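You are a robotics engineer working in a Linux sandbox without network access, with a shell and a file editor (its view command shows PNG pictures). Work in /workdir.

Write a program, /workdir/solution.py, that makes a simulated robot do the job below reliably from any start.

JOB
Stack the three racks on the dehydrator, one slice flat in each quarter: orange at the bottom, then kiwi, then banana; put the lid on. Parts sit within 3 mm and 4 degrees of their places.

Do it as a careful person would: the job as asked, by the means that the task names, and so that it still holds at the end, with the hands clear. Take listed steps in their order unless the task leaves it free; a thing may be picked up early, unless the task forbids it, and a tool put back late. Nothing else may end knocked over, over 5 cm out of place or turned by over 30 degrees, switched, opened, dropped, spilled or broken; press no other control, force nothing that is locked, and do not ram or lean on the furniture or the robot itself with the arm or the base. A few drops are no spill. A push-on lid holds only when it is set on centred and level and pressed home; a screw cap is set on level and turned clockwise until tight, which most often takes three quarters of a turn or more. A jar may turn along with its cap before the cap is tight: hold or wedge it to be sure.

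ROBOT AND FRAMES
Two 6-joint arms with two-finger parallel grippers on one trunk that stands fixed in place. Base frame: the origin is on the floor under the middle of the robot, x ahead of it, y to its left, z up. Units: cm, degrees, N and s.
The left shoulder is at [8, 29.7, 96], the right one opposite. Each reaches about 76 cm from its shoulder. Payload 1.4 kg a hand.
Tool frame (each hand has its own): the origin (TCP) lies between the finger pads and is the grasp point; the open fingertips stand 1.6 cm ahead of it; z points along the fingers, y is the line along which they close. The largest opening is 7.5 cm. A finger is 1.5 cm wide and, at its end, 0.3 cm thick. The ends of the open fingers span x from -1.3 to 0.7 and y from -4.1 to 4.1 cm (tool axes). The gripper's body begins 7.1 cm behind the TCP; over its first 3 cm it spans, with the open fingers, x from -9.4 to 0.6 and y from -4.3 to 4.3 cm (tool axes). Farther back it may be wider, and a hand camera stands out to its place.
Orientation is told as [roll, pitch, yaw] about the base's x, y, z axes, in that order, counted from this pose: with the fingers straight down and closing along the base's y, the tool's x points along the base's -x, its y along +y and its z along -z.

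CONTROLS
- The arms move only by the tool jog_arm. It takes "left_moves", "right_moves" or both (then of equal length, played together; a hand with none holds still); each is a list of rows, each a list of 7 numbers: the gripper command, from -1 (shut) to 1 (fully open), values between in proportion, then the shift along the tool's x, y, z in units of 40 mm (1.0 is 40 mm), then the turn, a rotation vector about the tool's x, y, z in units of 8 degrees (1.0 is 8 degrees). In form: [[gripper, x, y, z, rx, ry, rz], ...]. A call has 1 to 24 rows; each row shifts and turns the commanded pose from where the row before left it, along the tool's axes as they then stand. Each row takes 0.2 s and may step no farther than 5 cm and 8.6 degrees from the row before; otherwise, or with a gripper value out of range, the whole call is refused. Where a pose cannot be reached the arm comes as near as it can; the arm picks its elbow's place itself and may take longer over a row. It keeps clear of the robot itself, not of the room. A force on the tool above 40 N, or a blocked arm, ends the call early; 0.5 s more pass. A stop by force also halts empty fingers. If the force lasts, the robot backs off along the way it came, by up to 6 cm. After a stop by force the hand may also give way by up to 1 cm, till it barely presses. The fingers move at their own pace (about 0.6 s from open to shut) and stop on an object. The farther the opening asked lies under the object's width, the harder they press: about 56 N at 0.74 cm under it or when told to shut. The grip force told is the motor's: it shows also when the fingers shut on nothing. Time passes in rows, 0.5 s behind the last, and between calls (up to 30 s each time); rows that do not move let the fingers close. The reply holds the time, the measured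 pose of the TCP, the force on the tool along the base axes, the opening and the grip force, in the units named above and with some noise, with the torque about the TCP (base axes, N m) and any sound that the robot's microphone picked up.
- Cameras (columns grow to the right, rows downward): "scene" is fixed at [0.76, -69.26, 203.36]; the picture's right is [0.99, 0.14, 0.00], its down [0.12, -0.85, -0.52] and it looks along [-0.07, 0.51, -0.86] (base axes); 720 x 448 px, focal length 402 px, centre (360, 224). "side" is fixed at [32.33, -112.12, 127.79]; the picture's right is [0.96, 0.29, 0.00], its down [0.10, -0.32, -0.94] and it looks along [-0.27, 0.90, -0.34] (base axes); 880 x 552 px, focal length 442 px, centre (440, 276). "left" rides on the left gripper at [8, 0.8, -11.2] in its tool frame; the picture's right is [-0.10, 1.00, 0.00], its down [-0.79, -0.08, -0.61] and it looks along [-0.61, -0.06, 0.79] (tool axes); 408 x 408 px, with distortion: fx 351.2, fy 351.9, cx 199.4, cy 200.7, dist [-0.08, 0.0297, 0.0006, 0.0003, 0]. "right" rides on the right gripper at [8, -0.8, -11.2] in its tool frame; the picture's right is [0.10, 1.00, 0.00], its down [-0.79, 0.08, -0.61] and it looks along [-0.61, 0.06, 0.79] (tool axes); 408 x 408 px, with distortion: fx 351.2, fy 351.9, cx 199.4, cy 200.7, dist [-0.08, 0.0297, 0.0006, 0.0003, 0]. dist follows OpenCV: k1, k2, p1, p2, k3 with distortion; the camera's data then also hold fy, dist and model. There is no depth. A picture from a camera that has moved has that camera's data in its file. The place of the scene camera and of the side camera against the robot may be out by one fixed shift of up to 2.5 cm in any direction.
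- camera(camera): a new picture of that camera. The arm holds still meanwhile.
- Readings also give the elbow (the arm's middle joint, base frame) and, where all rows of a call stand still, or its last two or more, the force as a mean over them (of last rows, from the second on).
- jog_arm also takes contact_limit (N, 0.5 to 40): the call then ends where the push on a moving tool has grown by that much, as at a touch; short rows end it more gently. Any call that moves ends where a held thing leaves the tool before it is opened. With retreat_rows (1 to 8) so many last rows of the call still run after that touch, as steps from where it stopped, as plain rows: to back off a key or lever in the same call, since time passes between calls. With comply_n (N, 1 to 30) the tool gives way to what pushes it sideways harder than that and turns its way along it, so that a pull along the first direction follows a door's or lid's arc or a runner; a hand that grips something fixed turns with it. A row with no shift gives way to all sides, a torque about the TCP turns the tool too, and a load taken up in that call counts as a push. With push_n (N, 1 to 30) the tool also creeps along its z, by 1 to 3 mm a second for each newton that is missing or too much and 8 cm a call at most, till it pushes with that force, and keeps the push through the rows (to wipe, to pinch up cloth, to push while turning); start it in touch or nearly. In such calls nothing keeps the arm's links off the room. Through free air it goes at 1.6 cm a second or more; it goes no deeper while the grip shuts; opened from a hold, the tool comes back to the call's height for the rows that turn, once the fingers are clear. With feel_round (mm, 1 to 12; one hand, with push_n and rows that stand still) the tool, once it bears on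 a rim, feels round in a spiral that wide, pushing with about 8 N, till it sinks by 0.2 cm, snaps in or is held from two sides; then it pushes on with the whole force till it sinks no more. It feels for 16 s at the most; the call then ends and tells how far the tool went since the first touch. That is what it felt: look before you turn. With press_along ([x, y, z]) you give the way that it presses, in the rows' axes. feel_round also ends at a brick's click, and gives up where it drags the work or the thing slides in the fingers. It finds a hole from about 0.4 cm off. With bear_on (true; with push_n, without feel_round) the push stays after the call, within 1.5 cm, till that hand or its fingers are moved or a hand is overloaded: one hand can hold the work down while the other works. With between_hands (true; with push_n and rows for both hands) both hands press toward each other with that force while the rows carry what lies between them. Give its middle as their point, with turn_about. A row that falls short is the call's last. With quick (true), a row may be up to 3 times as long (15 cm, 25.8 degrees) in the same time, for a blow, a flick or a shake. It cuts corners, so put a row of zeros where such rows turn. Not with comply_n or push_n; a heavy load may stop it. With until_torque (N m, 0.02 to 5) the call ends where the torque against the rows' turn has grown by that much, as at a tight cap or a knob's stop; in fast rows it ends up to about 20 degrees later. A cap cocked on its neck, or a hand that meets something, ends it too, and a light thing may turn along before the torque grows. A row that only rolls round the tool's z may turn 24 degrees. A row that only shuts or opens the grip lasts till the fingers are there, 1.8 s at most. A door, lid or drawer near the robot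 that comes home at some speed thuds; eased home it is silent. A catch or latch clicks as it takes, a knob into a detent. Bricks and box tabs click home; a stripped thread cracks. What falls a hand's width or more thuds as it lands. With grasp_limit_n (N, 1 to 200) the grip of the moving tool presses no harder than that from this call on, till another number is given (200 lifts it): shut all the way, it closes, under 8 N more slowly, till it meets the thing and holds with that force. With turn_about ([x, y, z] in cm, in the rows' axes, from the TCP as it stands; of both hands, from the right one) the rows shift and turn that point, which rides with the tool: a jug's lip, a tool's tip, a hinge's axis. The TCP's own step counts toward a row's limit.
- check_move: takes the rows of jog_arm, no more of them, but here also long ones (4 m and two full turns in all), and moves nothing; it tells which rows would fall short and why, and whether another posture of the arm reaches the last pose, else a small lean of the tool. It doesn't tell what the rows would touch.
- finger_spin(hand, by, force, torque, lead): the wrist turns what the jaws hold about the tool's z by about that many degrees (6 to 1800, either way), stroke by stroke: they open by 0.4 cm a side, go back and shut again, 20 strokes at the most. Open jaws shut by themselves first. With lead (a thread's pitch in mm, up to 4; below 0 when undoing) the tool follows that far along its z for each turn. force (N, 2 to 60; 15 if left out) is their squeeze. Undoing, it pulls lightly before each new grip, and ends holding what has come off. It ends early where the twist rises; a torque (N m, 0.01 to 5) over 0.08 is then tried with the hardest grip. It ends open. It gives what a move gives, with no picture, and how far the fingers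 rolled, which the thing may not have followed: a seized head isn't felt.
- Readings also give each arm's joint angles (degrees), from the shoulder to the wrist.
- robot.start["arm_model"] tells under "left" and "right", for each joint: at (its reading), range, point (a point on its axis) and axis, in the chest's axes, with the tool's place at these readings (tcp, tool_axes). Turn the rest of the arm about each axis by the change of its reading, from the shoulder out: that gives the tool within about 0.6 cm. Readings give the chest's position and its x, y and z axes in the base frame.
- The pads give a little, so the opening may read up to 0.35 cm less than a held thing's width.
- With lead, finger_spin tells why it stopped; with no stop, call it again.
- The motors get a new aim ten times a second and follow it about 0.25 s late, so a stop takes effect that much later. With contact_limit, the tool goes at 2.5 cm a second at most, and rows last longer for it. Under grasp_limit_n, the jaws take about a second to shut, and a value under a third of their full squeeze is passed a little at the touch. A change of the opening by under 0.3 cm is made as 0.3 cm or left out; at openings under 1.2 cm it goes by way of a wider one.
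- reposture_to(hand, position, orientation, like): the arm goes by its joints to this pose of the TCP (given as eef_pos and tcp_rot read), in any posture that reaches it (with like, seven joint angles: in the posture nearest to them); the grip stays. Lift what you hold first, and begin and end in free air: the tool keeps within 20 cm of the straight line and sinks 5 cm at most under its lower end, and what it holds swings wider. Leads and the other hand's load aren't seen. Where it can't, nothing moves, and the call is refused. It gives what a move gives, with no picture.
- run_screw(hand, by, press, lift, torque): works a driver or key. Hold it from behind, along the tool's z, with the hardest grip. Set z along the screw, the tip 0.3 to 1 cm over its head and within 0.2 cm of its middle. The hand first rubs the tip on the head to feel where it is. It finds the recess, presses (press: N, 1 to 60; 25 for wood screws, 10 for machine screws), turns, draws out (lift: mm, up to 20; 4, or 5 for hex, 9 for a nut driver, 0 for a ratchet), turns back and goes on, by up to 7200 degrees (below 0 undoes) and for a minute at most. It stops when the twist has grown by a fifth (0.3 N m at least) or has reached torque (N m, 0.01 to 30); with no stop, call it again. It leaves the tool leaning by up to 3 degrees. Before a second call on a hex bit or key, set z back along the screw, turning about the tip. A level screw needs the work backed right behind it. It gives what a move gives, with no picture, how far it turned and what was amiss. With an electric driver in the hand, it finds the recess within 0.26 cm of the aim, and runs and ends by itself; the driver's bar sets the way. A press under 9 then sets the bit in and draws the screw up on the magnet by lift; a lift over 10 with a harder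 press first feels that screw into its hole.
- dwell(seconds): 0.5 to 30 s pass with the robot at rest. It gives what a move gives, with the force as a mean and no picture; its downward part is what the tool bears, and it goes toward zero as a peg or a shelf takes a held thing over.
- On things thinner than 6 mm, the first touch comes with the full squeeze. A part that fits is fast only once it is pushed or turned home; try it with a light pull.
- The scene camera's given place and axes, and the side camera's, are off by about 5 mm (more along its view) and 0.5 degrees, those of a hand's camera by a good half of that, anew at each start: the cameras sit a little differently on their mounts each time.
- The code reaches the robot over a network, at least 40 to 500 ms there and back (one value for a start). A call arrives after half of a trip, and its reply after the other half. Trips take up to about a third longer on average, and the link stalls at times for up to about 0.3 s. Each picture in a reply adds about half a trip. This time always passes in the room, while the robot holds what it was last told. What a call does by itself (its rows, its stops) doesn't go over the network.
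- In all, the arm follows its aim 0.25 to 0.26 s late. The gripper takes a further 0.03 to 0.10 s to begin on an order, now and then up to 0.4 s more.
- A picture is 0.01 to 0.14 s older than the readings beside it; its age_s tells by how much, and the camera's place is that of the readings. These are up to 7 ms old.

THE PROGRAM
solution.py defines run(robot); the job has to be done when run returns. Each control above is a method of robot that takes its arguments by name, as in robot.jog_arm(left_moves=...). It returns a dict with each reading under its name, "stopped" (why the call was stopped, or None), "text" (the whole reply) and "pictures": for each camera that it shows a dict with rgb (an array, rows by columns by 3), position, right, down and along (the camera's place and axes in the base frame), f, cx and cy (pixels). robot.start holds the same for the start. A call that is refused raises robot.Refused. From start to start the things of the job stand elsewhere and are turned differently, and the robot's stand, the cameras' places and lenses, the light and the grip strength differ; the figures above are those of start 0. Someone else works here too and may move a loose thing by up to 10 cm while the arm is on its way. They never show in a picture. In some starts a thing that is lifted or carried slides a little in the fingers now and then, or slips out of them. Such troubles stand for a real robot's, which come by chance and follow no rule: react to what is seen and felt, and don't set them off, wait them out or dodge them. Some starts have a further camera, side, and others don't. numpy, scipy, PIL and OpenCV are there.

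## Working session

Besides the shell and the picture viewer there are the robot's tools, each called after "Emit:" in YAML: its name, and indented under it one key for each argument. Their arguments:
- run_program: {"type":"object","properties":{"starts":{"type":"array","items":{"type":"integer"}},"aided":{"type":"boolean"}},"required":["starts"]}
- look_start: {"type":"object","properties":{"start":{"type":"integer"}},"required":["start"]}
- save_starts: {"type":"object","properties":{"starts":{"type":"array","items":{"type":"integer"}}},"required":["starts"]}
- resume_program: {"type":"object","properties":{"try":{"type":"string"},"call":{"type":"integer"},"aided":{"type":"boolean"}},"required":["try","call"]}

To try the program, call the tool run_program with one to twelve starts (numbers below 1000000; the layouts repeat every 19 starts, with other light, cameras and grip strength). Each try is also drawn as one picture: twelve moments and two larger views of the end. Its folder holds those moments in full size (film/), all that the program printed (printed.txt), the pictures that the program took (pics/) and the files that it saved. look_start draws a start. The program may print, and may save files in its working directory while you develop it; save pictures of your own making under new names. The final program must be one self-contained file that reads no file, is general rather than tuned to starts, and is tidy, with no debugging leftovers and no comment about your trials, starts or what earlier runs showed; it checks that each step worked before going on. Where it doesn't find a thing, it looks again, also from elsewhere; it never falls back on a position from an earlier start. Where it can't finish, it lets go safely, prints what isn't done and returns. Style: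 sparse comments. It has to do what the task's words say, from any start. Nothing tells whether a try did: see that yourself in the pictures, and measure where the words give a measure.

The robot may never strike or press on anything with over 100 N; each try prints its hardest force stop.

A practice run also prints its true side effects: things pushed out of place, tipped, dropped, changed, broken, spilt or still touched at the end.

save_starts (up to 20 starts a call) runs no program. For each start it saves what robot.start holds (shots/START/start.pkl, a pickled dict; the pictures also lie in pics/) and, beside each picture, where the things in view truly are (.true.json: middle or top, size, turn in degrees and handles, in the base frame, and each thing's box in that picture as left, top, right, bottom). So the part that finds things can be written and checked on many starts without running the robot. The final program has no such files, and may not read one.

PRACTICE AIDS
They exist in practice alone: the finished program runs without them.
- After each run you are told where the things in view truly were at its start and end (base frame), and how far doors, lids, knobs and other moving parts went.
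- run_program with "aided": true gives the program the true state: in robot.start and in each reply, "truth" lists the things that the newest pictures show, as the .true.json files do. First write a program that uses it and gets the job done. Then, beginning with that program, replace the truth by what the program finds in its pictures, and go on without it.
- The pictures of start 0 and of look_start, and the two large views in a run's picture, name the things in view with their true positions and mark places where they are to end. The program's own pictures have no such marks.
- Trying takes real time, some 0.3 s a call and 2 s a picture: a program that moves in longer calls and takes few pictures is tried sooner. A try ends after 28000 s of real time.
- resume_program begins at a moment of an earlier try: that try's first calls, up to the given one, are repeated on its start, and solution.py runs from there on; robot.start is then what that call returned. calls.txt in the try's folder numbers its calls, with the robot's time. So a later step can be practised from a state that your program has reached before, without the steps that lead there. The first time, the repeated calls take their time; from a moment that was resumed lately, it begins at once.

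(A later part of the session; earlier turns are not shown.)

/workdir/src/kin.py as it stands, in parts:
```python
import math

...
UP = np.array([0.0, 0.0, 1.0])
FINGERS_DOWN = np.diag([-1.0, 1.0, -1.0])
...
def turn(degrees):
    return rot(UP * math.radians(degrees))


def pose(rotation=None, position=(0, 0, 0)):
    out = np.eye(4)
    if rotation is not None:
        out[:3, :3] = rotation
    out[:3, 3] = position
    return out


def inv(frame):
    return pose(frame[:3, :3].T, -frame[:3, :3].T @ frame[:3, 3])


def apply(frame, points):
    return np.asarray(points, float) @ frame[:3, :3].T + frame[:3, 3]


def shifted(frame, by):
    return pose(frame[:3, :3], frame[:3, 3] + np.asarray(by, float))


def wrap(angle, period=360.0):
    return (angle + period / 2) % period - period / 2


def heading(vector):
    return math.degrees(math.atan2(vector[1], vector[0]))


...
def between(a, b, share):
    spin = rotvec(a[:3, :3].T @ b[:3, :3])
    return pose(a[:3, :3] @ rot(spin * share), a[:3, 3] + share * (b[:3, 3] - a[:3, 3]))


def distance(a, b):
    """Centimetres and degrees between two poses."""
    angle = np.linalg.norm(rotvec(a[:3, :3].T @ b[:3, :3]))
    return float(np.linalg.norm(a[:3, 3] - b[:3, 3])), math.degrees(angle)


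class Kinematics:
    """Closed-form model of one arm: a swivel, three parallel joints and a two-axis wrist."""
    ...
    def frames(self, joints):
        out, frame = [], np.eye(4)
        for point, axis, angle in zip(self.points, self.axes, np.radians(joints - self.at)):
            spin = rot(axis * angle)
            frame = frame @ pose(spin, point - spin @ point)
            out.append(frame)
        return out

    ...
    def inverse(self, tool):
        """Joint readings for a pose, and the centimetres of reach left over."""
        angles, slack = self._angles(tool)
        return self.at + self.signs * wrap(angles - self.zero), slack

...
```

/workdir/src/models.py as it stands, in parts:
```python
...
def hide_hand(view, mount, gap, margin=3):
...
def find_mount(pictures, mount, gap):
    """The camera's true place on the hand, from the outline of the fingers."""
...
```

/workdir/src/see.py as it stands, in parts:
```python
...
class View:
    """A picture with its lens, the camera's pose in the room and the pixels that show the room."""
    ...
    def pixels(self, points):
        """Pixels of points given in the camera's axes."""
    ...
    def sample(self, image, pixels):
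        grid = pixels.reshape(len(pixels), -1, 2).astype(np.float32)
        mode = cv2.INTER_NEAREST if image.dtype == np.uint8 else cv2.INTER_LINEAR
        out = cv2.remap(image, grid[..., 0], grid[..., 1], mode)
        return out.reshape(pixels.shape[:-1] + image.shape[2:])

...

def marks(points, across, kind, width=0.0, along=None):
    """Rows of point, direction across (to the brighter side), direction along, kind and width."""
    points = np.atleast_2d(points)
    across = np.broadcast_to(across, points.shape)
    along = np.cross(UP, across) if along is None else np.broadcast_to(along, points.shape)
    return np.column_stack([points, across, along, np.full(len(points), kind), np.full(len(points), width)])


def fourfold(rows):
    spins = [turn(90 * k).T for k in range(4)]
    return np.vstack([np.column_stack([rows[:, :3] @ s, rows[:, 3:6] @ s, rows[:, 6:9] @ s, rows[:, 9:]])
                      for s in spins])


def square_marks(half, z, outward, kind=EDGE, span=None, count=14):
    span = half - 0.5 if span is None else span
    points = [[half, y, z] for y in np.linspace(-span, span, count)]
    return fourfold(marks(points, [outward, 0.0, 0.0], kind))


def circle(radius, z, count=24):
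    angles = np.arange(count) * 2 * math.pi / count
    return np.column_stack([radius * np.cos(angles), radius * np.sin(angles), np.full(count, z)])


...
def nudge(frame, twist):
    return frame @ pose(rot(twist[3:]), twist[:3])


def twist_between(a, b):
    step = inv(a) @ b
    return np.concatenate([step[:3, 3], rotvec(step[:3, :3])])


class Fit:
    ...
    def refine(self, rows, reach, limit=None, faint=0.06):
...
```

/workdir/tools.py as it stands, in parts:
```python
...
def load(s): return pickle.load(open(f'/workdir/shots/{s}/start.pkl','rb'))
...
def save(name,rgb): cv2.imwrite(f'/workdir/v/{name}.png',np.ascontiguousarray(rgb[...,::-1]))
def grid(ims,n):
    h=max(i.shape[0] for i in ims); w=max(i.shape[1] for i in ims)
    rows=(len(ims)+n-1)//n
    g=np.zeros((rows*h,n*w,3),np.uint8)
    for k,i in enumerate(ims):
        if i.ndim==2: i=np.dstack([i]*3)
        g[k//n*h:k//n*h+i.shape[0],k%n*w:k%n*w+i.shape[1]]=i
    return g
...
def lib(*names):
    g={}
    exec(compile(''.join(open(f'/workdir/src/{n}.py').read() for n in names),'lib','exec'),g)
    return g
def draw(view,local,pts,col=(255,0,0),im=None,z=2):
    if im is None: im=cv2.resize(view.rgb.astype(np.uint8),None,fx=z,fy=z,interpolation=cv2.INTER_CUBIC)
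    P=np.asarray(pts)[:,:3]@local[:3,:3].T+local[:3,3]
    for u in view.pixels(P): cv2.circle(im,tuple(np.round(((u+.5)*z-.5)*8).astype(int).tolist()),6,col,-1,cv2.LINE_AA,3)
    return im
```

View /workdir/v/g.png

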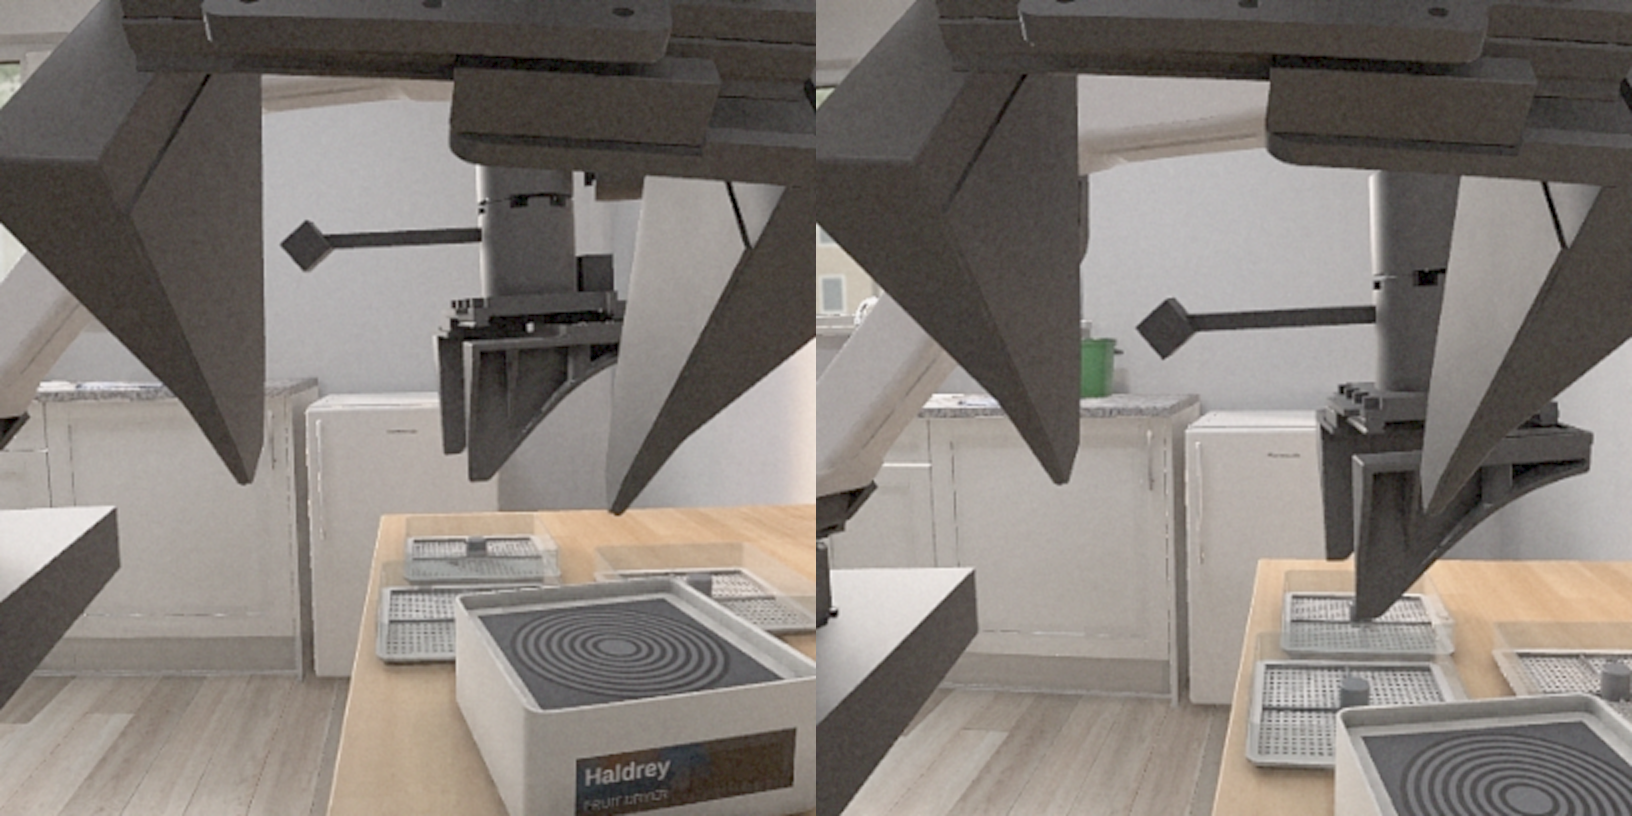

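```bash
cd /workdir && cat > src/parts.py <<'E'


# ---------------------------------------------------------------- the parts and how each is measured

HALF = 9.0


def in_sight(points, eye, walls=None, post=None):
    """Which floor points neither a square wall (half, height) nor a central post (radius, height) hides."""
    flat = points[:, :2]
    run = (eye[:2] - flat) / max(eye[2], 0.1)
    seen = np.ones(len(points), bool)
    if walls:
        seen &= np.abs(flat + run * walls[1]).max(axis=1) < walls[0]
    if post:
        for height in np.linspace(0, post[1], 9):
            seen &= np.linalg.norm(flat + run * height, axis=1) > post[0]
    return seen


class Base:
    """Its origin is the middle of the dark plate."""

    name, origin, top = "dehydrator", 7.33, 1.17

    @staticmethod
    def marks(eye, rings):
        rows = [square_marks(7.5, 0, 1)]
        for k in range(8 if rings else 0):
            rows.append(marks(circle(1.4 + 0.762 * k, 0, 8 + 3 * k), circle(1, 0, 8 + 3 * k), LINE, 0.37))
        rows = np.vstack(rows)
        return rows[in_sight(rows, eye, walls=(8.55, 1.17))]

    @classmethod
    def measure(cls, view, guess):
        fit = Fit(view, inv(view.frame) @ guess, 3, 6)
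        for reach in (40, 25, 12, 5, 2.5):
            fit.refine(cls.marks(fit.eye, False), reach, faint=0.3)
        for reach in (2, 1.5):
            fit.refine(cls.marks(fit.eye, True), reach, limit=0.3)
        return fit if fit.share > 0.75 and fit.count > 60 else None


class Rack:
    """Its origin is the middle of the top of the floor."""

    name, origin, top, post, pitch = "rack", 0.4, 3.6, (1.3, 2.65), 0.7

    @classmethod
    def holes(cls, eye):
        steps = (np.arange(-11, 11) + 0.5) * cls.pitch
        points = np.array([[x, y, 0] for x in steps for y in steps])
        seen = in_sight(points, eye, walls=(7.8, 0.7), post=(1.6, 3.0))
        run = (eye[:2] - points[:, :2]) / max(eye[2], 0.1)
        for height in (0, 0.25, 0.5):
            seen &= np.abs(points[:, :2] + run * height).min(axis=1) > 0.33
        return points[seen]

    @staticmethod
    def marks(holes):
        return np.vstack([marks(holes, across, LINE, 0.33) for across in np.eye(3)[:2]])

    @classmethod
    def likeness(cls, view, local):
        """How well the ribs, the hub and the frame lie where this pose puts them."""
        def contrast(dark, beside):
            spots = view.pixels(apply(local, np.stack([dark, *beside])))
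            shown = view.sample(view.free, spots).all(axis=0)
            gray = view.sample(view.gray, spots)
            return np.clip((gray[1:].mean(axis=0) - gray[0]) / (gray.mean(axis=0) + 10), -0.3, 0.3)[shown].sum()

        ribs = fourfold(marks([[k * cls.pitch, 0, 0.2] for k in range(3, 12)], [0.0, 1.0, 0.0]))
        floor = ribs[:, :3] * [1, 1, 0]
        score = contrast(ribs[:, :3], [floor + side * cls.pitch * ribs[:, 3:6] for side in (-1, 1)])
        eye = inv(local)[:3, 3]
        ring = circle(1, 0, 24)
        ring[:, 2] = np.where(ring @ eye < 0, cls.post[1], 0)
        score += contrast(ring * [1.0, 1.0, 1], [ring * [1.6, 1.6, 1]])
        edge = fourfold(marks([[8.5, k * cls.pitch, 0.6] for k in range(-10, 11, 2)], [1.0, 0.0, 0.0]))
        return score + 0.5 * contrast(edge[:, :3], [edge[:, :3] - 0.75 * edge[:, 3:6]])

    @classmethod
    def measure(cls, view, guess):
        """Locks on to the lattice of holes in one patch, spreads over the floor, then counts the holes off."""
        fit = Fit(view, inv(view.frame) @ guess, 1, 4)
        holes = cls.holes(fit.eye)
        holes = holes[view.sample(view.free, view.pixels(apply(fit.local, holes))[None])[0] > 0]
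        if len(holes) < 25:
            return None
        apart = np.linalg.norm(holes[:, None] - holes, axis=2)
        nearness = 1 / np.linalg.norm(holes - fit.eye, axis=1)
        away = apart[np.argmax((apart < 2.6) @ nearness * (np.abs(holes).max(axis=1) < 6))]
        phases = np.array([[x, y, 0] for x in range(-4, 4) for y in range(-4, 4)]) * cls.pitch / 8
        gray = view.sample(view.gray, view.pixels(apply(fit.local, phases[:, None] + holes[away < 2.5])))
        fit.local = fit.local @ pose(None, phases[gray.mean(axis=1).argmin()])
        for radius in (1.8, 2.6, 3.6, 5, 7, 10, 20):
            fit.refine(cls.marks(holes[away < radius]), 5, limit=0.33)
        shifts = [fit.local @ pose(None, [x * cls.pitch, y * cls.pitch, 0]) for x in range(-3, 4) for y in range(-3, 4)]
        scores = np.array([cls.likeness(view, local) for local in shifts])
        fit = Fit(view, shifts[scores.argmax()], 1, 4)
        for reach in (3, 2):
            fit.refine(cls.marks(cls.holes(fit.eye)), reach, limit=0.3)
        fit.lead = np.diff(np.sort(scores)[-2:])[0]
        return fit if fit.share > 0.7 and fit.count > 60 else None


class Lid:
    """Its origin is the middle of the top of the plate."""

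    name, origin, top, post = "lid", 1.45, 0.0, (1.5, 2.45)
    inner, outer = 3.28, 6.85

    @classmethod
    def marks(cls, eye):
        rows = []
        for out in circle(1, 0, 12):
            rows.append(marks(np.outer(np.linspace(cls.inner + 0.4, cls.outer - 0.4, 6), out), np.cross(UP, out), LINE, 0.3))
            rows += [marks(out * cls.inner, -out, EDGE), marks(out * cls.outer, out, EDGE)]
        rows = np.vstack(rows)
        return rows[in_sight(rows, eye, post=(1.9, 2.6))]

    @classmethod
    def measure(cls, view, guess):
        fit = Fit(view, inv(view.frame) @ guess, 1.5, 4)
        for reach in (14, 8, 5, 3, 2):
            fit.refine(cls.marks(fit.eye), reach, limit=0.9, faint=0.08)
        return fit if fit.share > 0.7 and fit.count > 30 else None
E
cat > src/arm.py <<'E'


# ---------------------------------------------------------------- the arms

class Trouble(Exception):
    """A step did not work out."""


def reading(reply, hand):
    spin = Rotation.from_euler("xyz", reply[f"{hand}_tcp_rot"], degrees=True).as_matrix()
    return pose(spin @ FINGERS_DOWN, reply[f"{hand}_eef_pos"])


def camera_frame(picture):
    axes = np.array([picture["right"], picture["down"], picture["along"]]).T
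    return pose(Rotation.from_matrix(axes).as_matrix(), picture["position"])


class Arm:
    """Moves one hand in true poses; `errors` holds what its readings are out by (joints, foot, tool)."""

    OPEN = 7.5
    SPREAD = np.concatenate([np.radians([1.5, 1.5, 1.5, 3, 3, 3]), [0.7] * 3, np.radians([0.7] * 3),
                             [0.4] * 3, np.radians([1.5] * 3)])

    def __init__(self, robot, hand):
        start = robot.start
        self.robot, self.hand, self.reply = robot, hand, start
        self.kin = Kinematics(start["arm_model"][hand], pose(np.array(start["chest axes"]).T, start["chest position"]))
        self.errors = np.zeros(18)
        self.aim = self.read
        self.lag = np.zeros(6)
        self.opening = self.OPEN
        self.mount = inv(self.read) @ camera_frame(start["pictures"][hand])

    @property
    def read(self):
        return reading(self.reply, self.hand)

    @property
    def gap(self):
        return self.reply[f"{self.hand}_finger_gap"]

    @property
    def tool(self):
        return self.locate(self.read)[0]

    def locate(self, read):
        """The true pose for a reading, and the frames of the links."""
        joints = self.kin.inverse(read)[0]
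        foot = pose(None, self.kin.foot)
        root = nudge(foot, self.errors[6:12]) @ inv(foot)
        links = [root @ frame for frame in self.kin.frames(joints + np.degrees(self.errors[:6]))]
        tool = links[-1] @ inv(self.kin.frames(joints)[-1]) @ read
        return nudge(tool, self.errors[12:]), links

    def sway(self, read, frame):
        """The true pose for a reading, and how each error moves a frame that rides on the hand."""
        tool, links = self.locate(read)
        frame = tool @ frame

        def about(centre, axis):
            return [*np.cross(axis, frame[:3, 3] - centre), *axis]

        columns = [about(apply(link, point), link[:3, :3] @ axis)
                   for link, point, axis in zip(links, self.kin.points, self.kin.axes)]
        for centre, axes in ((self.kin.foot, np.eye(3)), (tool[:3, 3], tool[:3, :3].T)):
            columns += [[*axis, 0, 0, 0] for axis in axes] + [about(centre, axis) for axis in axes]
        return frame, np.kron(np.eye(2), frame[:3, :3].T) @ np.array(columns).T

    def reading_for(self, tool):
        read = tool
        for _ in range(3):
            read = read @ inv(self.locate(read)[0]) @ tool
        return read

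    def margin(self, tool):
        return self.kin.margin(self.reading_for(tool))

    def send(self, aims, **options):
        """Commands a list of poses, one to a row. Gives the reason if the robot stopped early."""
        for first in range(0, len(aims), 24):
            rows = []
            for aim in aims[first:first + 24]:
                step = twist_between(self.aim, aim)
                rows.append([2 * self.opening / self.OPEN - 1, *(step[:3] / 4).tolist(), *(np.degrees(step[3:]) / 8).tolist()])
                self.aim = aim
            self.reply = self.robot.jog_arm(**{f"{self.hand}_moves": rows}, **options)
            if self.reply["stopped"]:
                self.aim, self.lag = self.read, np.zeros(6)
                return self.reply["stopped"]
        return None

    def move(self, *goals, step=3.0, rest=0, **options):
        """Goes along straight lines through true poses."""
        aims, last = [], self.aim
        for goal in goals:
            aim = nudge(self.reading_for(goal), self.lag)
            far, angle = distance(last, aim)
            count = max(1, math.ceil(far / step), math.ceil(angle / min(2.4 * step, 7)))
            aims += [between(last, aim, (k + 1) / count) for k in range(count)]
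            last = aim
        return self.send(aims + [last] * rest, **options)

    def settle(self, goal, within=0.05, tries=4):
        """Takes up what friction leaves between the command and the reading."""
        for _ in range(tries):
            miss = twist_between(self.tool, goal)
            if max(np.linalg.norm(miss[:3]), 12 * np.linalg.norm(miss[3:])) < within:
                break
            self.lag = np.clip(self.lag + 0.8 * miss, -np.repeat([1.5, 0.06], 3), np.repeat([1.5, 0.06], 3))
            self.move(goal, rest=1)

    def grip(self, opening, force=None):
        self.opening = opening
        self.send([self.aim] * 3, **({"grasp_limit_n": force} if force else {}))
        return self.gap

    def look(self):
        picture = self.robot.camera(camera=self.hand)["pictures"][self.hand]
        view = View(picture, self.tool @ self.mount)
        view.arm, view.read, view.picture = self, self.read, picture
        hide_hand(view, self.mount, self.gap)
        return view


# ---------------------------------------------------------------- calibration from what the hands see

class Place:
    """Where a part rests, level, until it is moved."""

    def __init__(self, kind, frame, height=None):
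        self.kind = kind
        self.height = kind.origin if height is None else height
        self.frame = pose(turn(heading(frame[:3, 0])), frame[:3, 3])

    @property
    def centre(self):
        return self.frame[:3, 3]

    @property
    def yaw(self):
        return heading(self.frame[:3, 0])


class Calibration:
    """Fits the errors of both arms, the table's height and the parts' places to all sightings."""

    PLAY = math.radians(0.1)

    def __init__(self, arms, table):
        self.arms, self.table, self.sightings = arms, table, []

    def add(self, place, fit):
        self.sightings.append((place, fit.view.arm, fit.view.read, fit.local, np.linalg.inv(fit.info + fit.prior)))

    def solve(self, rounds=3):
        places = list({id(place): place for place, *_ in self.sightings}.values())
        own = 18 * len(self.arms)
        size = own + 1 + 3 * len(places)
        stiffness = np.concatenate([Arm.SPREAD] * len(self.arms) + [np.full(size - own, 20.0)]) ** -2.0
        for round_ in range(rounds):
            normal, pull = np.diag(stiffness), np.zeros(size)
            pull[:own] = stiffness[:own] * np.concatenate([arm.errors for arm in self.arms])
            for place in places:
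                place.frame[2, 3] = self.table + place.height
            for place, arm, read, local, blur in self.sightings:
                frame, sway = arm.sway(read, arm.mount @ local)
                miss = twist_between(place.frame, frame)
                slope = np.zeros((6, size))
                slope[:, 18 * self.arms.index(arm):][:, :18] = sway
                slope[2, own] = -1
                slope[[0, 1, 5], own + 1 + 3 * places.index(place) + np.arange(3)] = -1
                weight = np.linalg.inv(blur + self.PLAY ** 2 * sway[:, :6] @ sway[:, :6].T)
                if round_:
                    weight /= 1 + miss @ weight @ miss / 25
                normal += slope.T @ weight @ slope
                pull += slope.T @ weight @ miss
            step = -np.linalg.solve(normal, pull)
            for arm, change in zip(self.arms, step[:own].reshape(-1, 18)):
                arm.errors = arm.errors + change
            self.table += step[own]
            for place, (x, y, yaw) in zip(places, step[own + 1:].reshape(-1, 3)):
                place.frame = nudge(place.frame, np.array([x, y, step[own], 0, 0, yaw]))
E
cat > b4.py <<'E'
from tools import *
import time
globals().update(lib('kin','see','models','parts','arm'))
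LOGS=pickle.load(open('runs/005_start14/log.pkl','rb')); P=[l for l in LOGS if l['what']=='pic']
class R: start=LOGS[0]['reply']
arms={h:Arm(R,h) for h in ('left','right')}
for h,a in arms.items():
    ps=[l['reply']['pictures'][h] for l in P[:99] if l['cam']==h]; a.mount,q=find_mount(ps[-30:][::5],a.mount,7.5)
def mkview(l):
    a=arms[l['cam']]; a.reply=l['last']; p=l['reply']['pictures'][l['cam']]
    v=View(p,a.tool@a.mount); v.arm,v.read=a,a.read; hide_hand(v,a.mount,a.gap); return v
cal=Calibration(list(arms.values()),74.0)
base=Place(Base,pose(turn(1),(55,11.9,81.33))); racks=[Place(Rack,pose(turn(a),(x,y,74.4))) for a,x,y in ((-8,50.8,35),(-9,56.1,54.7),(-9,74.9,34.9))]
lid=Place(Lid,pose(turn(-2),(74,-23,75.45)))
if __name__=='__main__':
  F={}
  for idx,pl in ((list(range(0,24,6)),base),(list(range(69,83,4)),base),(range(24,42),racks[0]),(range(42,60),racks[1]),(range(60,67),racks[2]),(range(24),base),(range(69,83),base),(range(83,99),lid)):
    out=[]
    for i in idx:
        t=time.time(); f=pl.kind.measure(mkview(P[i]),pl.frame); t=time.time()-t
        if f is None: out.append('--'); continue
        F[i]=f
        m=twist_between(pl.frame,f.frame); out.append('%.2f/%.1f(%.1f %.1f %.1f)'%(f.share,getattr(f,'lead',0),*(m[:3]*10)))
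        if pl is not lid: cal.add(pl,f); t2=time.time(); cal.solve(2); t2=time.time()-t2
    print(pl.kind.name,' '.join(out),'t',round(t,2),round(t2,2)); print('   ',pl.centre,pl.yaw,cal.table)
  for a in arms.values(): print(a.errors*np.concatenate([[57.3]*6,[1]*3,[57.3]*3,[1]*3,[57.3]*3]))
E
python b4.py
```

```text
dehydrator 0.99/0.0(-1.5 -8.4 -1.5) 0.91/0.0(0.3 0.9 2.5) 0.81/0.0(-0.1 -0.3 0.3) 0.99/0.0(-0.7 -1.5 -0.3) t 0.04 0.01
    [55.21 12.95 81.48] 1.5046704965744455 74.14945765268
dehydrator 1.00/0.0(-2.2 13.0 16.3) 0.98/0.0(-0.3 -0.6 1.0) 0.96/0.0(-1.6 -0.8 1.9) 0.98/0.0(-1.1 0.9 0.3) t 0.04 0.01
    [54.53 11.69 81.42] 0.38824732878602375 74.0895386299344Traceback (most recent call last):
  File "/workdir/b4.py", line 20, in <module>
    t=time.time(); f=pl.kind.measure(mkview(P[i]),pl.frame); t=time.time()-t
                     ~~~~~~~~~~~~~~~^^^^^^^^^^^^^^^^^^^^^^^
  File "lib", line 433, in measure
  File "lib", line 406, in likeness
TypeError: marks() missing 1 required positional argument: 'kind'
```

```bash
cd /workdir && sed -i 's/^def marks(points, across, kind, width/def marks(points, across, kind=EDGE, width/' src/see.py && python b4.py
```

```text
dehydrator 0.99/0.0(-1.5 -8.4 -1.5) 0.91/0.0(0.3 0.9 2.5) 0.81/0.0(-0.1 -0.3 0.3) 0.99/0.0(-0.7 -1.5 -0.3) t 0.09 0.01
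    [55.21 12.95 81.48] 1.5046704965744455 74.14945765268
dehydrator 1.00/0.0(-2.2 13.0 16.3) 0.98/0.0(-0.3 -0.6 1.0) 0.96/0.0(-1.6 -0.8 1.9) 0.98/0.0(-1.1 0.9 0.3) t 0.07 0.02
    [54.53 11.69 81.42] 0.38824732878602375 74.0895386299344
rack 0.97/5.3(-5.0 -1.9 2.3) 0.99/5.4(0.3 0.2 -0.2) 1.00/4.6(1.0 3.3 -0.0) 0.97/3.0(0.2 -0.8 -0.4) 0.99/4.9(-0.4 -0.1 0.4) 0.99/5.9(-0.8 1.2 -0.2) 0.98/1.1(-0.9 0.6 -0.7) 0.97/0.4(0.3 0.1 -0.0) 0.97/2.0(-0.6 1.0 0.3) 0.98/1.0(-0.1 -0.0 0.4) 1.00/4.2(0.1 0.8 0.1) 1.00/3.8(-0.8 1.1 -0.7) 0.98/0.0(-0.9 -8.0 0.0) 0.99/1.8(0.8 -0.4 0.5) 1.00/2.0(0.7 -0.3 -0.4) 1.00/1.8(-0.9 1.4 -0.5) 0.99/4.2(-0.1 0.8 0.1) 0.99/3.5(-0.6 1.2 -0.2) t 0.18 0.07
    [50.38 34.75 75.  ] -8.533847108188688 74.5953638128418
rack 0.97/2.5(-3.1 -2.0 7.8) 0.99/3.7(1.8 1.4 1.7) 0.99/4.6(0.8 -0.0 0.9) 0.98/0.7(1.8 -0.9 0.3) 0.99/3.9(-0.0 -0.5 1.2) 0.98/2.6(0.2 0.0 0.5) 0.91/1.4(-0.8 1.5 1.3) 0.94/1.2(0.9 -0.2 1.1) 0.96/0.4(1.8 0.8 -1.2) 1.00/3.1(1.6 -0.0 0.7) 1.00/2.2(0.9 0.2 0.0) 1.00/1.3(1.3 -0.3 -0.3) 1.00/3.7(-0.6 1.1 0.9) 0.97/2.3(0.3 -0.7 -0.2) 1.00/1.5(0.2 1.1 0.7) 0.95/3.2(0.6 -0.7 1.2) 0.92/3.3(-0.1 1.0 1.5) 0.91/4.3(0.2 -0.3 0.6) t 0.22 0.14
    [55.27 54.74 75.35] -9.128646156942317 74.94767601616482
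rack 1.00/2.3(-8.6 -0.3 10.5) 1.00/1.3(0.5 -0.3 1.2) 0.99/0.5(0.6 -8.1 0.5) 1.00/1.4(0.5 -0.3 1.0) 0.99/2.9(-0.1 1.7 1.3) 0.99/2.6(-0.7 2.1 1.2) 1.00/1.4(0.8 -0.1 2.0) t 0.16 0.12
    [74.   34.93 75.31] -8.912417581604815 74.91124630558936
dehydrator 0.99/0.0(-0.1 0.4 -0.4) 0.77/0.0(0.2 -0.1 0.3) 0.91/0.0(-0.2 -1.4 0.4) -- 0.79/0.0(-1.2 -1.7 1.0) -- 0.91/0.0(0.0 0.6 0.3) 1.00/0.0(-1.4 -0.7 -0.3) 0.76/0.0(-0.6 -1.1 0.3) 0.98/0.0(0.9 -0.5 -0.2) 1.00/0.0(0.4 -1.2 -0.4) 0.98/0.0(-0.0 -0.6 -0.4) 0.80/0.0(0.4 0.1 0.5) 0.90/0.0(0.2 0.1 -0.3) 1.00/0.0(-0.1 -0.5 -0.2) 1.00/0.0(0.0 -0.5 -1.0) -- -- 0.99/0.0(0.1 -0.6 0.2) -- 1.00/0.0(0.6 1.2 -0.3) 0.97/0.0(-0.1 -0.0 -0.7) 1.00/0.0(-0.2 -0.4 -0.7) 1.00/0.0(0.4 0.7 0.5) t 0.07 0.14
    [54.35 11.83 82.39] 0.6778912905153415 75.05728159336813
dehydrator 1.00/0.0(-0.2 -0.2 -1.0) 0.97/0.0(-0.1 -0.6 0.8) 1.00/0.0(-0.4 -0.3 -0.6) 0.95/0.0(-0.1 -0.7 -0.2) 0.98/0.0(0.4 -0.0 0.1) 0.96/0.0(1.7 -1.7 1.4) 1.00/0.0(1.1 -0.9 0.1) 0.99/0.0(0.1 -0.8 -0.4) 0.96/0.0(0.5 0.5 0.9) 1.00/0.0(-0.5 1.0 0.3) 0.94/0.0(1.4 -2.3 0.3) 0.95/0.0(1.7 -1.7 1.7) 0.98/0.0(-0.9 1.4 0.1) 0.99/0.0(-0.6 0.4 0.2) t 0.04 0.16
    [54.41 11.99 82.27] 0.7842621169253704 74.94388974747235
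lid -- 1.00/0.0(4.9 4.4 5.1) -- -- 1.00/0.0(2.1 -6.0 4.7) 1.00/0.0(2.0 -5.7 6.4) -- -- 1.00/0.0(2.0 -0.8 5.3) -- -- -- -- -- -- -- t 0.03 0.16
    [ 74.   -23.    75.45] -2.0 74.94388974747235
[ 0.43  0.51 -0.17  0.86  3.04 -0.06 -0.42 -0.36  0.1  -0.27 -0.83 -0.09 -0.23 -0.03 -0.6  -0.06  0.48  0.05]
[-0.13  0.63 -0.34  3.61  1.74  1.94  0.37  0.27  0.74 -0.23 -0.4  -0.03 -0.06  0.02  0.05 -0.62  0.5   0.46]
```

```bash
cd /workdir && cat > b5.py <<'E'
from b4 import *
for i in range(0,24,3):
    f=Base.measure(mkview(P[i]),base.frame)
    if f: cal.add(base,f); cal.solve()
ims=[]
for i,pl in ((36,racks[0]),(31,racks[0]),(62,racks[2]),(50,racks[1])):
    v=mkview(P[i]); f=Rack.measure(v,shifted(pl.frame,[-.4,0,cal.table-74]))
    ims.append(draw(v,f.local,np.vstack([square_marks(8.1,.6,1)[:,:3],circle(1.3,2.65,12)])))
ims=[(255*(i/255.)**.7).astype(np.uint8)[:640] for i in ims]
save('g',grid(ims,2))
E
python b5.py
```

```text
(no output)
```

View /workdir/v/g.png

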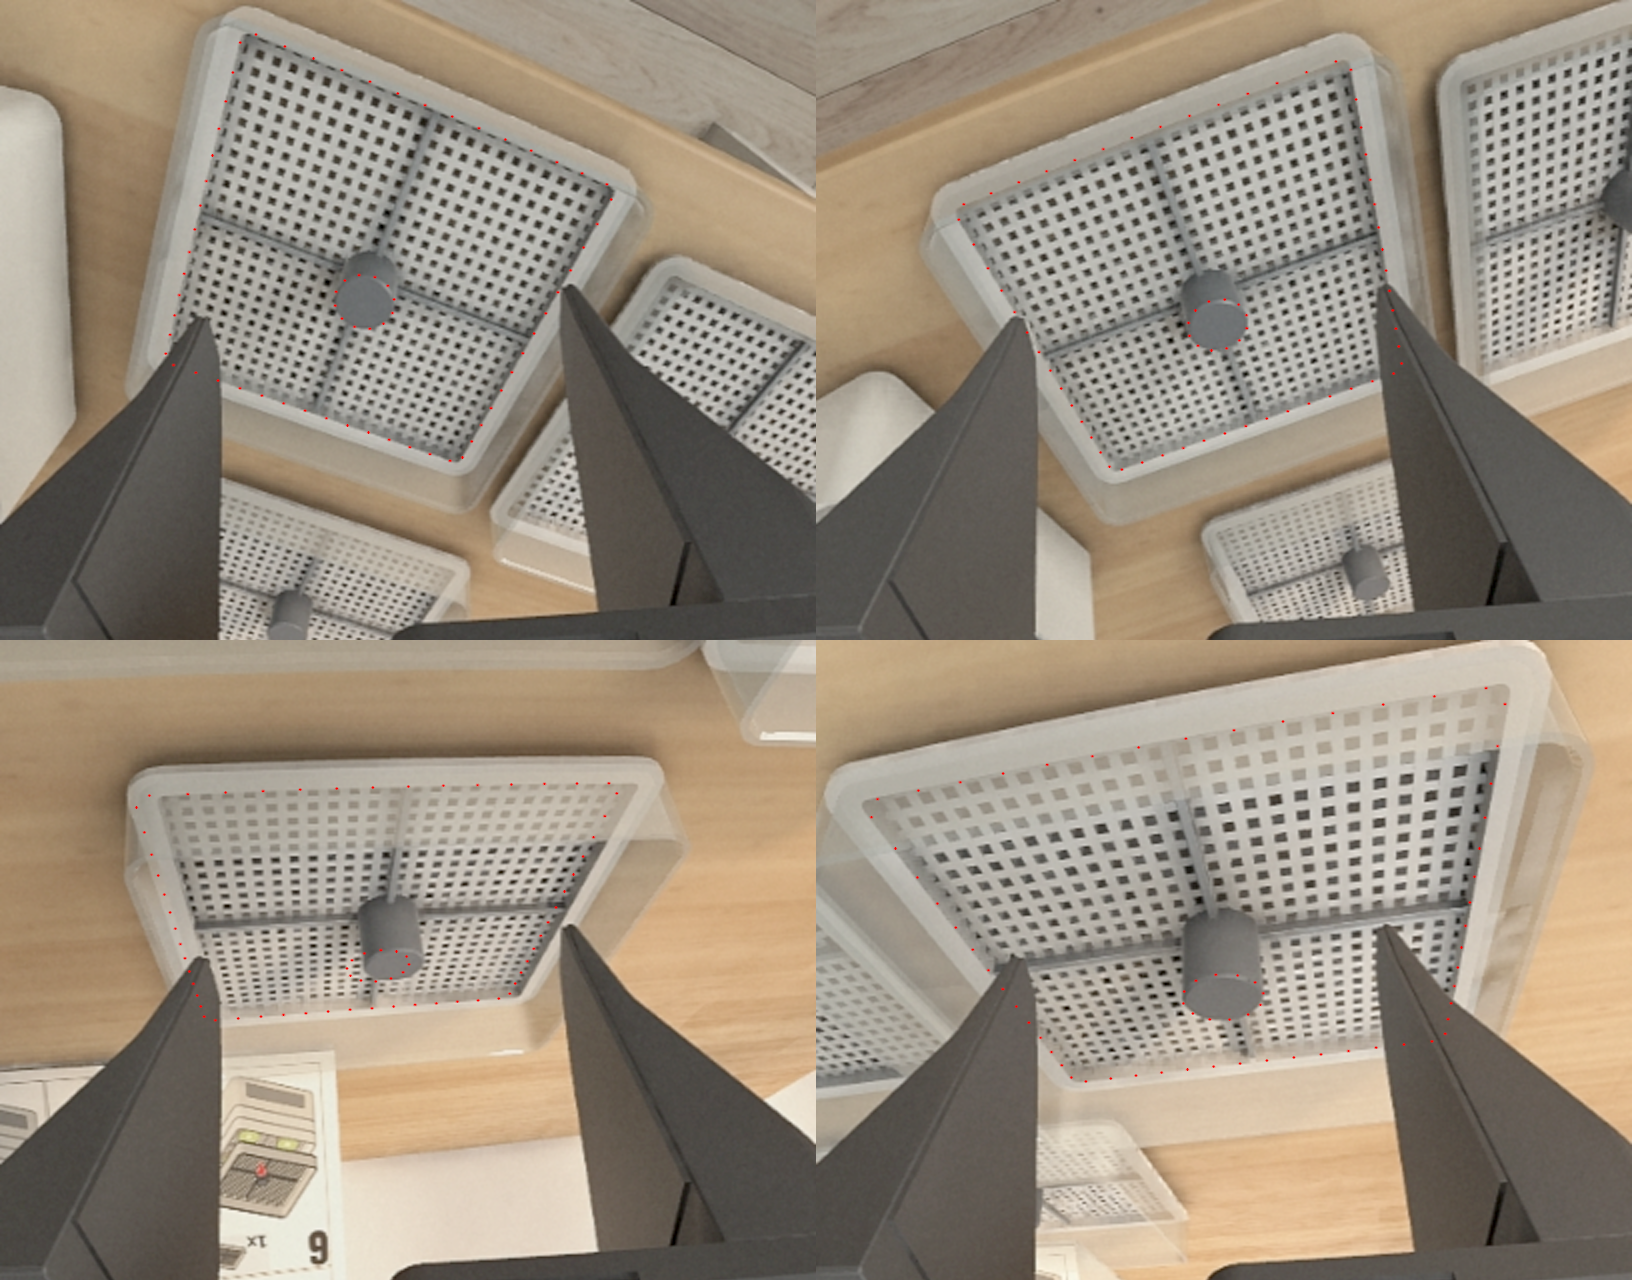

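```bash
cd /workdir && cat > b6.py <<'E'
from b4 import *
for i in range(0,24,3):
    f=Base.measure(mkview(P[i]),base.frame)
    if f: cal.add(base,f); cal.solve()
def terms(view,local):
    def contrast(dark, beside):
        spots = view.pixels(apply(local, np.stack([dark, *beside])))
        shown = view.sample(view.free, spots).all(axis=0)
        gray = view.sample(view.gray, spots)
        return np.clip((gray[1:].mean(axis=0) - gray[0]) / (gray.mean(axis=0) + 10), -0.3, 0.3)[shown].sum()
    ribs = fourfold(marks([[k * .7, 0, 0.2] for k in range(3, 12)], [0.0, 1.0, 0.0])); floor = ribs[:, :3] * [1, 1, 0]
    a = contrast(ribs[:, :3], [floor + side * .7 * ribs[:, 3:6] for side in (-1, 1)])
    a2 = sum(contrast(floor+[0,0,h], [floor + side * .7 * ribs[:, 3:6] for side in (-1, 1)]) for h in (.05,.2,.35))/3
    eye = inv(local)[:3, 3]; ring = circle(1, 0, 36); ring[:, 2] = np.where(ring @ eye < 0, 2.65, 0)
    b = contrast(ring * [1.0, 1.0, 1], [ring * [r, r, 1] for r in (1.45,1.6,1.75,1.9)])
    b2 = sum(contrast(ring * [q, q, 1], [ring * [r, r, 1] for r in (1.45,1.6,1.75,1.9)]) for q in (.8,1,1.15))/3
    edge = fourfold(marks([[8.1, k * .35, 0.6] for k in range(-20, 21)], [1.0, 0.0, 0.0]))
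    c=contrast(edge[:, :3]-.25*edge[:,3:6], [edge[:, :3] + .25 * edge[:, 3:6]])/4
    return [a,a2,b,b2,c]
R=[]
for idx,pl in ((range(24,42),racks[0]),(range(42,60),racks[1]),(range(60,67),racks[2])):
    for i in idx:
        v=mkview(P[i]); f=Rack.measure(v,pl.frame)
        if i not in (36,62): cal.add(pl,f); cal.solve(2)
        else: f.local=f.local@pose(None,[0,.7,0])
        S=np.array([terms(v,f.local@pose(None,[x*.7,y*.7,0])) for x in range(-2,3) for y in range(-2,3)])
        R.append(S)
R=np.array(R); np.save('/tmp/R.npy',R)
lead=lambda s:(s[:,12]-np.delete(s,12,1).max(1))
for k in range(5): print(k,np.sort(lead(R[...,k]))[[0,1,2,5,20]])
for w in ([1,0,1,0,0],[0,1,0,1,0],[0,1,0,1,1],[1,0,1,0,1],[1,0,1,0,2]): print(w,np.sort(lead(R@w))[[0,1,2,5,20]])
E
python b6.py
```

```text
0 [-0.29 -0.02  0.74  1.63  3.89]
1 [-0.33  0.06  0.61  1.71  3.63]
2 [1.24 1.99 2.29 2.56 3.44]
3 [1.76 2.48 2.59 2.93 3.68]
4 [-0.65 -0.21  0.22  0.61  2.38]
[1, 0, 1, 0, 0] [4.18 4.75 4.84 5.64 8.44]
[0, 1, 0, 1, 0] [4.55 5.01 5.25 6.05 8.26]
[0, 1, 0, 1, 1] [ 9.82 10.11 10.16 10.35 13.17]
[1, 0, 1, 0, 1] [ 9.02  9.81  9.85 10.39 13.4 ]
[1, 0, 1, 0, 2] [10.14 11.14 11.56 12.15 16.73]
```

```bash
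cd /workdir && python - <<'E'
import re
s=open('src/parts.py').read()
a=s.index('        ribs = fourfold(marks([[k * cls.pitch'); b=s.index('    @classmethod\n    def measure(cls, view, guess):\n        """Locks')
s=s[:a]+'''        ribs = fourfold(marks([[k * cls.pitch, 0, 0.2] for k in range(3, 12)], [0.0, 1.0, 0.0]))
        score = contrast(ribs[:, :3], [ribs[:, :3] * [1, 1, 0] + side * cls.pitch * ribs[:, 3:6] for side in (-1, 1)])
        ring = circle(1, 0, 36)
        ring[:, 2] = np.where(ring @ inv(local)[:3, 3] < 0, cls.post[1], 0)
        score += contrast(ring, [ring * [radius, radius, 1] for radius in (1.45, 1.6, 1.75, 1.9)])
        edge = square_marks(8.1, 0.6, 1, span=7, count=41)
        return score + contrast(edge[:, :3] - edge[:, 3:6] / 4, [edge[:, :3] + edge[:, 3:6] / 4]) / 4

'''+s[b:]
s=s.replace('''        for reach in (2, 1.5):
            fit.refine(cls.marks(fit.eye, True), reach, limit=0.3)
        return fit if fit.share > 0.75 and fit.count > 60 else None
''','''        if fit.share < 0.75 or fit.count < 20:
            return None
        for reach in (2, 1.5):
            fit.refine(cls.marks(fit.eye, True), reach, limit=0.3)
        return fit if fit.count > 60 else None
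''')
s=s.replace('''    name, origin, top = "dehydrator", 7.33, 1.17
''','''    name, origin, top, period = "dehydrator", 7.33, 1.17, 90

    @staticmethod
    def shade(x, y):
        return np.where(np.maximum(abs(x), abs(y)) < 7.5, 0.3, 1.0)
''')
s=s.replace('''    name, origin, top, post, pitch = "rack", 0.4, 3.6, (1.3, 2.65), 0.7
''','''    name, origin, top, period = "rack", 0.4, 3.6, 90
    post, pitch = (1.3, 2.65), 0.7

    @staticmethod
    def shade(x, y):
        out = np.maximum(abs(x), abs(y))
        return np.select([np.hypot(x, y) < 1.5, out > 8.1, out > 7.7, np.minimum(abs(x), abs(y)) < 0.2],
                         [0.6, 1.0, 0.7, 0.6], 0.85)
''')
s=s.replace('''    name, origin, top, post = "lid", 1.45, 0.0, (1.5, 2.45)
    inner, outer = 3.28, 6.85
''','''    name, origin, top, period = "lid", 1.45, 0.0, 30
    post, inner, outer = (1.5, 2.45), 3.28, 6.85

    @classmethod
    def shade(cls, x, y):
        out = np.hypot(x, y)
        aside = out * np.radians(abs(wrap(np.degrees(np.arctan2(y, x)), 30)))
        return np.select([out < 1.5, (out > cls.inner) & (out < cls.outer) & (aside < 0.16)], [0.7, 0.5], 1.0)
''')
open('src/parts.py','w').write(s)
E
cat > src/find.py <<'E'


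# ---------------------------------------------------------------- searching a picture

CELL = 0.25


def blur(image, spread_cm):
    return cv2.GaussianBlur(image, (0, 0), spread_cm / CELL, borderType=cv2.BORDER_CONSTANT)


def correlate(image, kernel):
    return cv2.filter2D(image, -1, kernel.astype(np.float32), borderType=cv2.BORDER_CONSTANT)


def detail(gray, known):
    """Log brightness without the finest grain and the slow shading."""
    logs = np.log(gray + 0.03) * known
    fine, broad = (blur(logs, spread) / (blur(known, spread) + 1e-3) for spread in (0.28, 1.5))
    return ((fine - broad) * known).astype(np.float32)


class Overhead:
    """A picture redrawn from above, on the level square round a point."""

    def __init__(self, view, centre, half):
        count = 2 * round(half / CELL)
        self.corner = np.asarray(centre, float) - np.array([1, 1, 0]) * (count - 1) * CELL / 2
        steps = (np.arange(2 * count) - 0.5) * CELL / 2
        points = self.corner + np.stack(np.broadcast_arrays(steps[:, None], steps, 0.0), axis=-1)
        pixels = view.pixels(apply(inv(view.frame), points))
        rays = view.frame[:3, 3] - points
        shown = view.sample(view.free, pixels) * (rays[..., 2] > 0.2 * np.linalg.norm(rays, axis=-1))

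        def halve(image):
            return cv2.resize(image.astype(np.float32), (count, count), interpolation=cv2.INTER_AREA)

        self.rgb = halve(view.sample(view.rgb, pixels)) / 255
        self.known = (halve(shown) > 0.9).astype(np.float32)

    def peaks(self, score, least, apart):
        tops = (score > least) & (score == ndimage.maximum_filter(score, 2 * round(apart / CELL) + 1))
        cells = sorted(map(tuple, np.argwhere(tops)), key=lambda cell: -score[cell])
        return [(cell, self.corner + np.array([*cell, 0]) * CELL) for cell in cells]


@functools.lru_cache(maxsize=None)
def templates(kind):
    steps = np.arange(-48, 49) * CELL
    fine = (steps[:, None] + np.array([-1, 0, 1]) * CELL / 3).ravel()
    grid = np.stack(np.broadcast_arrays(fine[:, None], fine, 0.0), axis=-1)
    yaws, shapes, areas = np.arange(0, kind.period, kind.period / 18 if kind.period > 30 else 2.5), [], []
    for yaw in yaws:
        x, y, _ = np.moveaxis(grid @ turn(yaw), -1, 0)
        gray, area = (cv2.resize(image.astype(np.float32), (97, 97), interpolation=cv2.INTER_AREA)
                      for image in (kind.shade(x, y), np.maximum(abs(x), abs(y)) < 8.8))
        shapes.append(detail(gray, area))
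        areas.append(area)
    return yaws, shapes, np.mean(areas, axis=0), np.mean(np.square(shapes), axis=0)


def spot(kind, view, centre, half, least=0.3):
    """Rough poses of the parts of one kind within `half` of a point at their height, the likeliest first."""
    above = Overhead(view, centre, half + HALF)
    yaws, shapes, area, power = templates(kind)
    image = detail(above.rgb.mean(axis=2), above.known)
    matches = np.array([correlate(image, shape) for shape in shapes])
    shown = correlate(above.known, power) / power.sum()
    energy = correlate(image ** 2 + 4e-4 * above.known, area)
    score = matches.max(axis=0) / np.sqrt(np.maximum(energy * power.sum(), 1e-3)) * (shown > 0.4)
    return [(score[cell], pose(turn(yaws[matches[:, cell[0], cell[1]].argmax()]), point))
            for cell, point in above.peaks(score, least, 6) if np.abs(point - centre).max() <= half]
E
sed -i 's/^import math$/import functools\nimport math/' src/kin.py
sed -i "s/lib('kin','see','models','parts','arm')/lib('kin','see','models','parts','find','arm')/" b4.py
cat > b7.py <<'E'
from b4 import *
for i in list(range(0,24,4))+list(range(69,83,4)):
    f=Base.measure(mkview(P[i]),base.frame)
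    if f: cal.add(base,f); cal.solve()
known=[base,*racks,lid]
for kind in (Base,Rack,Lid):
    good=[];bad=[];t=time.time()
    for i in list(range(0,67,2))+list(range(69,99)):
        v=mkview(P[i])
        for s,T in spot(kind,v,np.array([60,15,cal.table+kind.origin]),50,.2):
            pl=min(known,key=lambda p:np.linalg.norm(p.centre[:2]-T[:2,3])); d=np.linalg.norm(pl.centre[:2]-T[:2,3])
            if pl.kind is kind and d<2.5: good.append((s,d,wrap(heading(T[:3,0])-pl.yaw,kind.period),np.linalg.norm(T[:3,3]-v.frame[:3,3])))
            else: bad.append((round(float(s),2),i,pl.kind.name[0],round(float(d))))
    good=np.array(good); print(kind.name,(time.time()-t)/64,len(good),'score',np.percentile(good[:,0],[0,10,25,50,100]),'d',np.percentile(good[:,1],[50,90,100]),'yaw',np.percentile(abs(good[:,2]),[50,90,100]))
    print(sorted(bad)[::-1][:10],len(bad))
    print(' far',np.sort(good[good[:,3]>36,0]))
E
python b7.py
```

```text
dehydrator 0.6085454449057579 26 score [0.65 0.7  0.8  0.85 0.94] d [0.22 0.34 0.42] yaw [0.15 0.15 0.15]
[(0.65, 60, 'r', 10), (0.63, 62, 'r', 10), (0.62, 64, 'r', 10), (0.59, 66, 'r', 8), (0.56, 72, 'r', 14), (0.55, 14, 'l', 7), (0.55, 2, 'l', 7), (0.53, 34, 'r', 19), (0.53, 20, 'l', 7), (0.52, 6, 'l', 7)] 277
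 far []
rack 0.7831040732562542 54 score [0.2  0.25 0.3  0.37 0.7 ] d [0.55 1.74 2.24] yaw [ 1.   5.4 13. ]
[(0.46, 36, 'r', 7), (0.45, 10, 'd', 11), (0.44, 73, 'd', 10), (0.43, 76, 'd', 8), (0.43, 75, 'd', 12), (0.43, 74, 'd', 10), (0.43, 32, 'r', 7), (0.43, 30, 'r', 7), (0.43, 0, 'd', 10), (0.42, 82, 'd', 13)] 772
 far [0.2  0.24 0.24 0.24 0.25 0.25 0.25 0.27 0.27 0.27 0.27 0.29 0.29 0.29 0.3  0.3  0.3  0.3  0.31 0.31 0.32 0.32 0.32 0.34 0.36 0.37 0.4  0.41 0.43 0.44 0.48 0.5  0.62]
lid 0.5205327309668064 21 score [0.37 0.46 0.53 0.56 0.78] d [0.88 1.29 1.38] yaw [0.5 2.  2. ]
[(0.33, 75, 'l', 27), (0.33, 70, 'r', 3), (0.33, 38, 'r', 1), (0.32, 58, 'r', 1), (0.32, 38, 'r', 16), (0.31, 74, 'r', 13), (0.31, 69, 'r', 13), (0.31, 28, 'r', 16), (0.31, 12, 'l', 27), (0.31, 0, 'r', 2)] 266
 far [0.37 0.44 0.46 0.53 0.59]
```

```bash
cd /workdir && cat > b8.py <<'E'
from b4 import *
for i in list(range(0,24,4))+list(range(69,83,4)):
    f=Base.measure(mkview(P[i]),base.frame)
    if f: cal.add(base,f); cal.solve()
ims=[]
for i in (28,36,50,62,85):
    v=mkview(P[i]); o=Overhead(v,np.array([62,40,cal.table+.4]) if i<80 else np.array([70,-20,cal.table+1.45]),25)
    ims.append(np.clip(o.rgb*o.known[...,None]*300,0,255).astype(np.uint8))
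    ims.append(np.clip(128+500*detail(o.rgb.mean(2),o.known),0,255).astype(np.uint8))
ims+= [np.clip(128+500*templates(k)[1][0],0,255).astype(np.uint8) for k in (Rack,Lid)]
save('g',cv2.resize(grid(ims,4),None,fx=2,fy=2))
E
python b8.py
```

```text
(no output)
```

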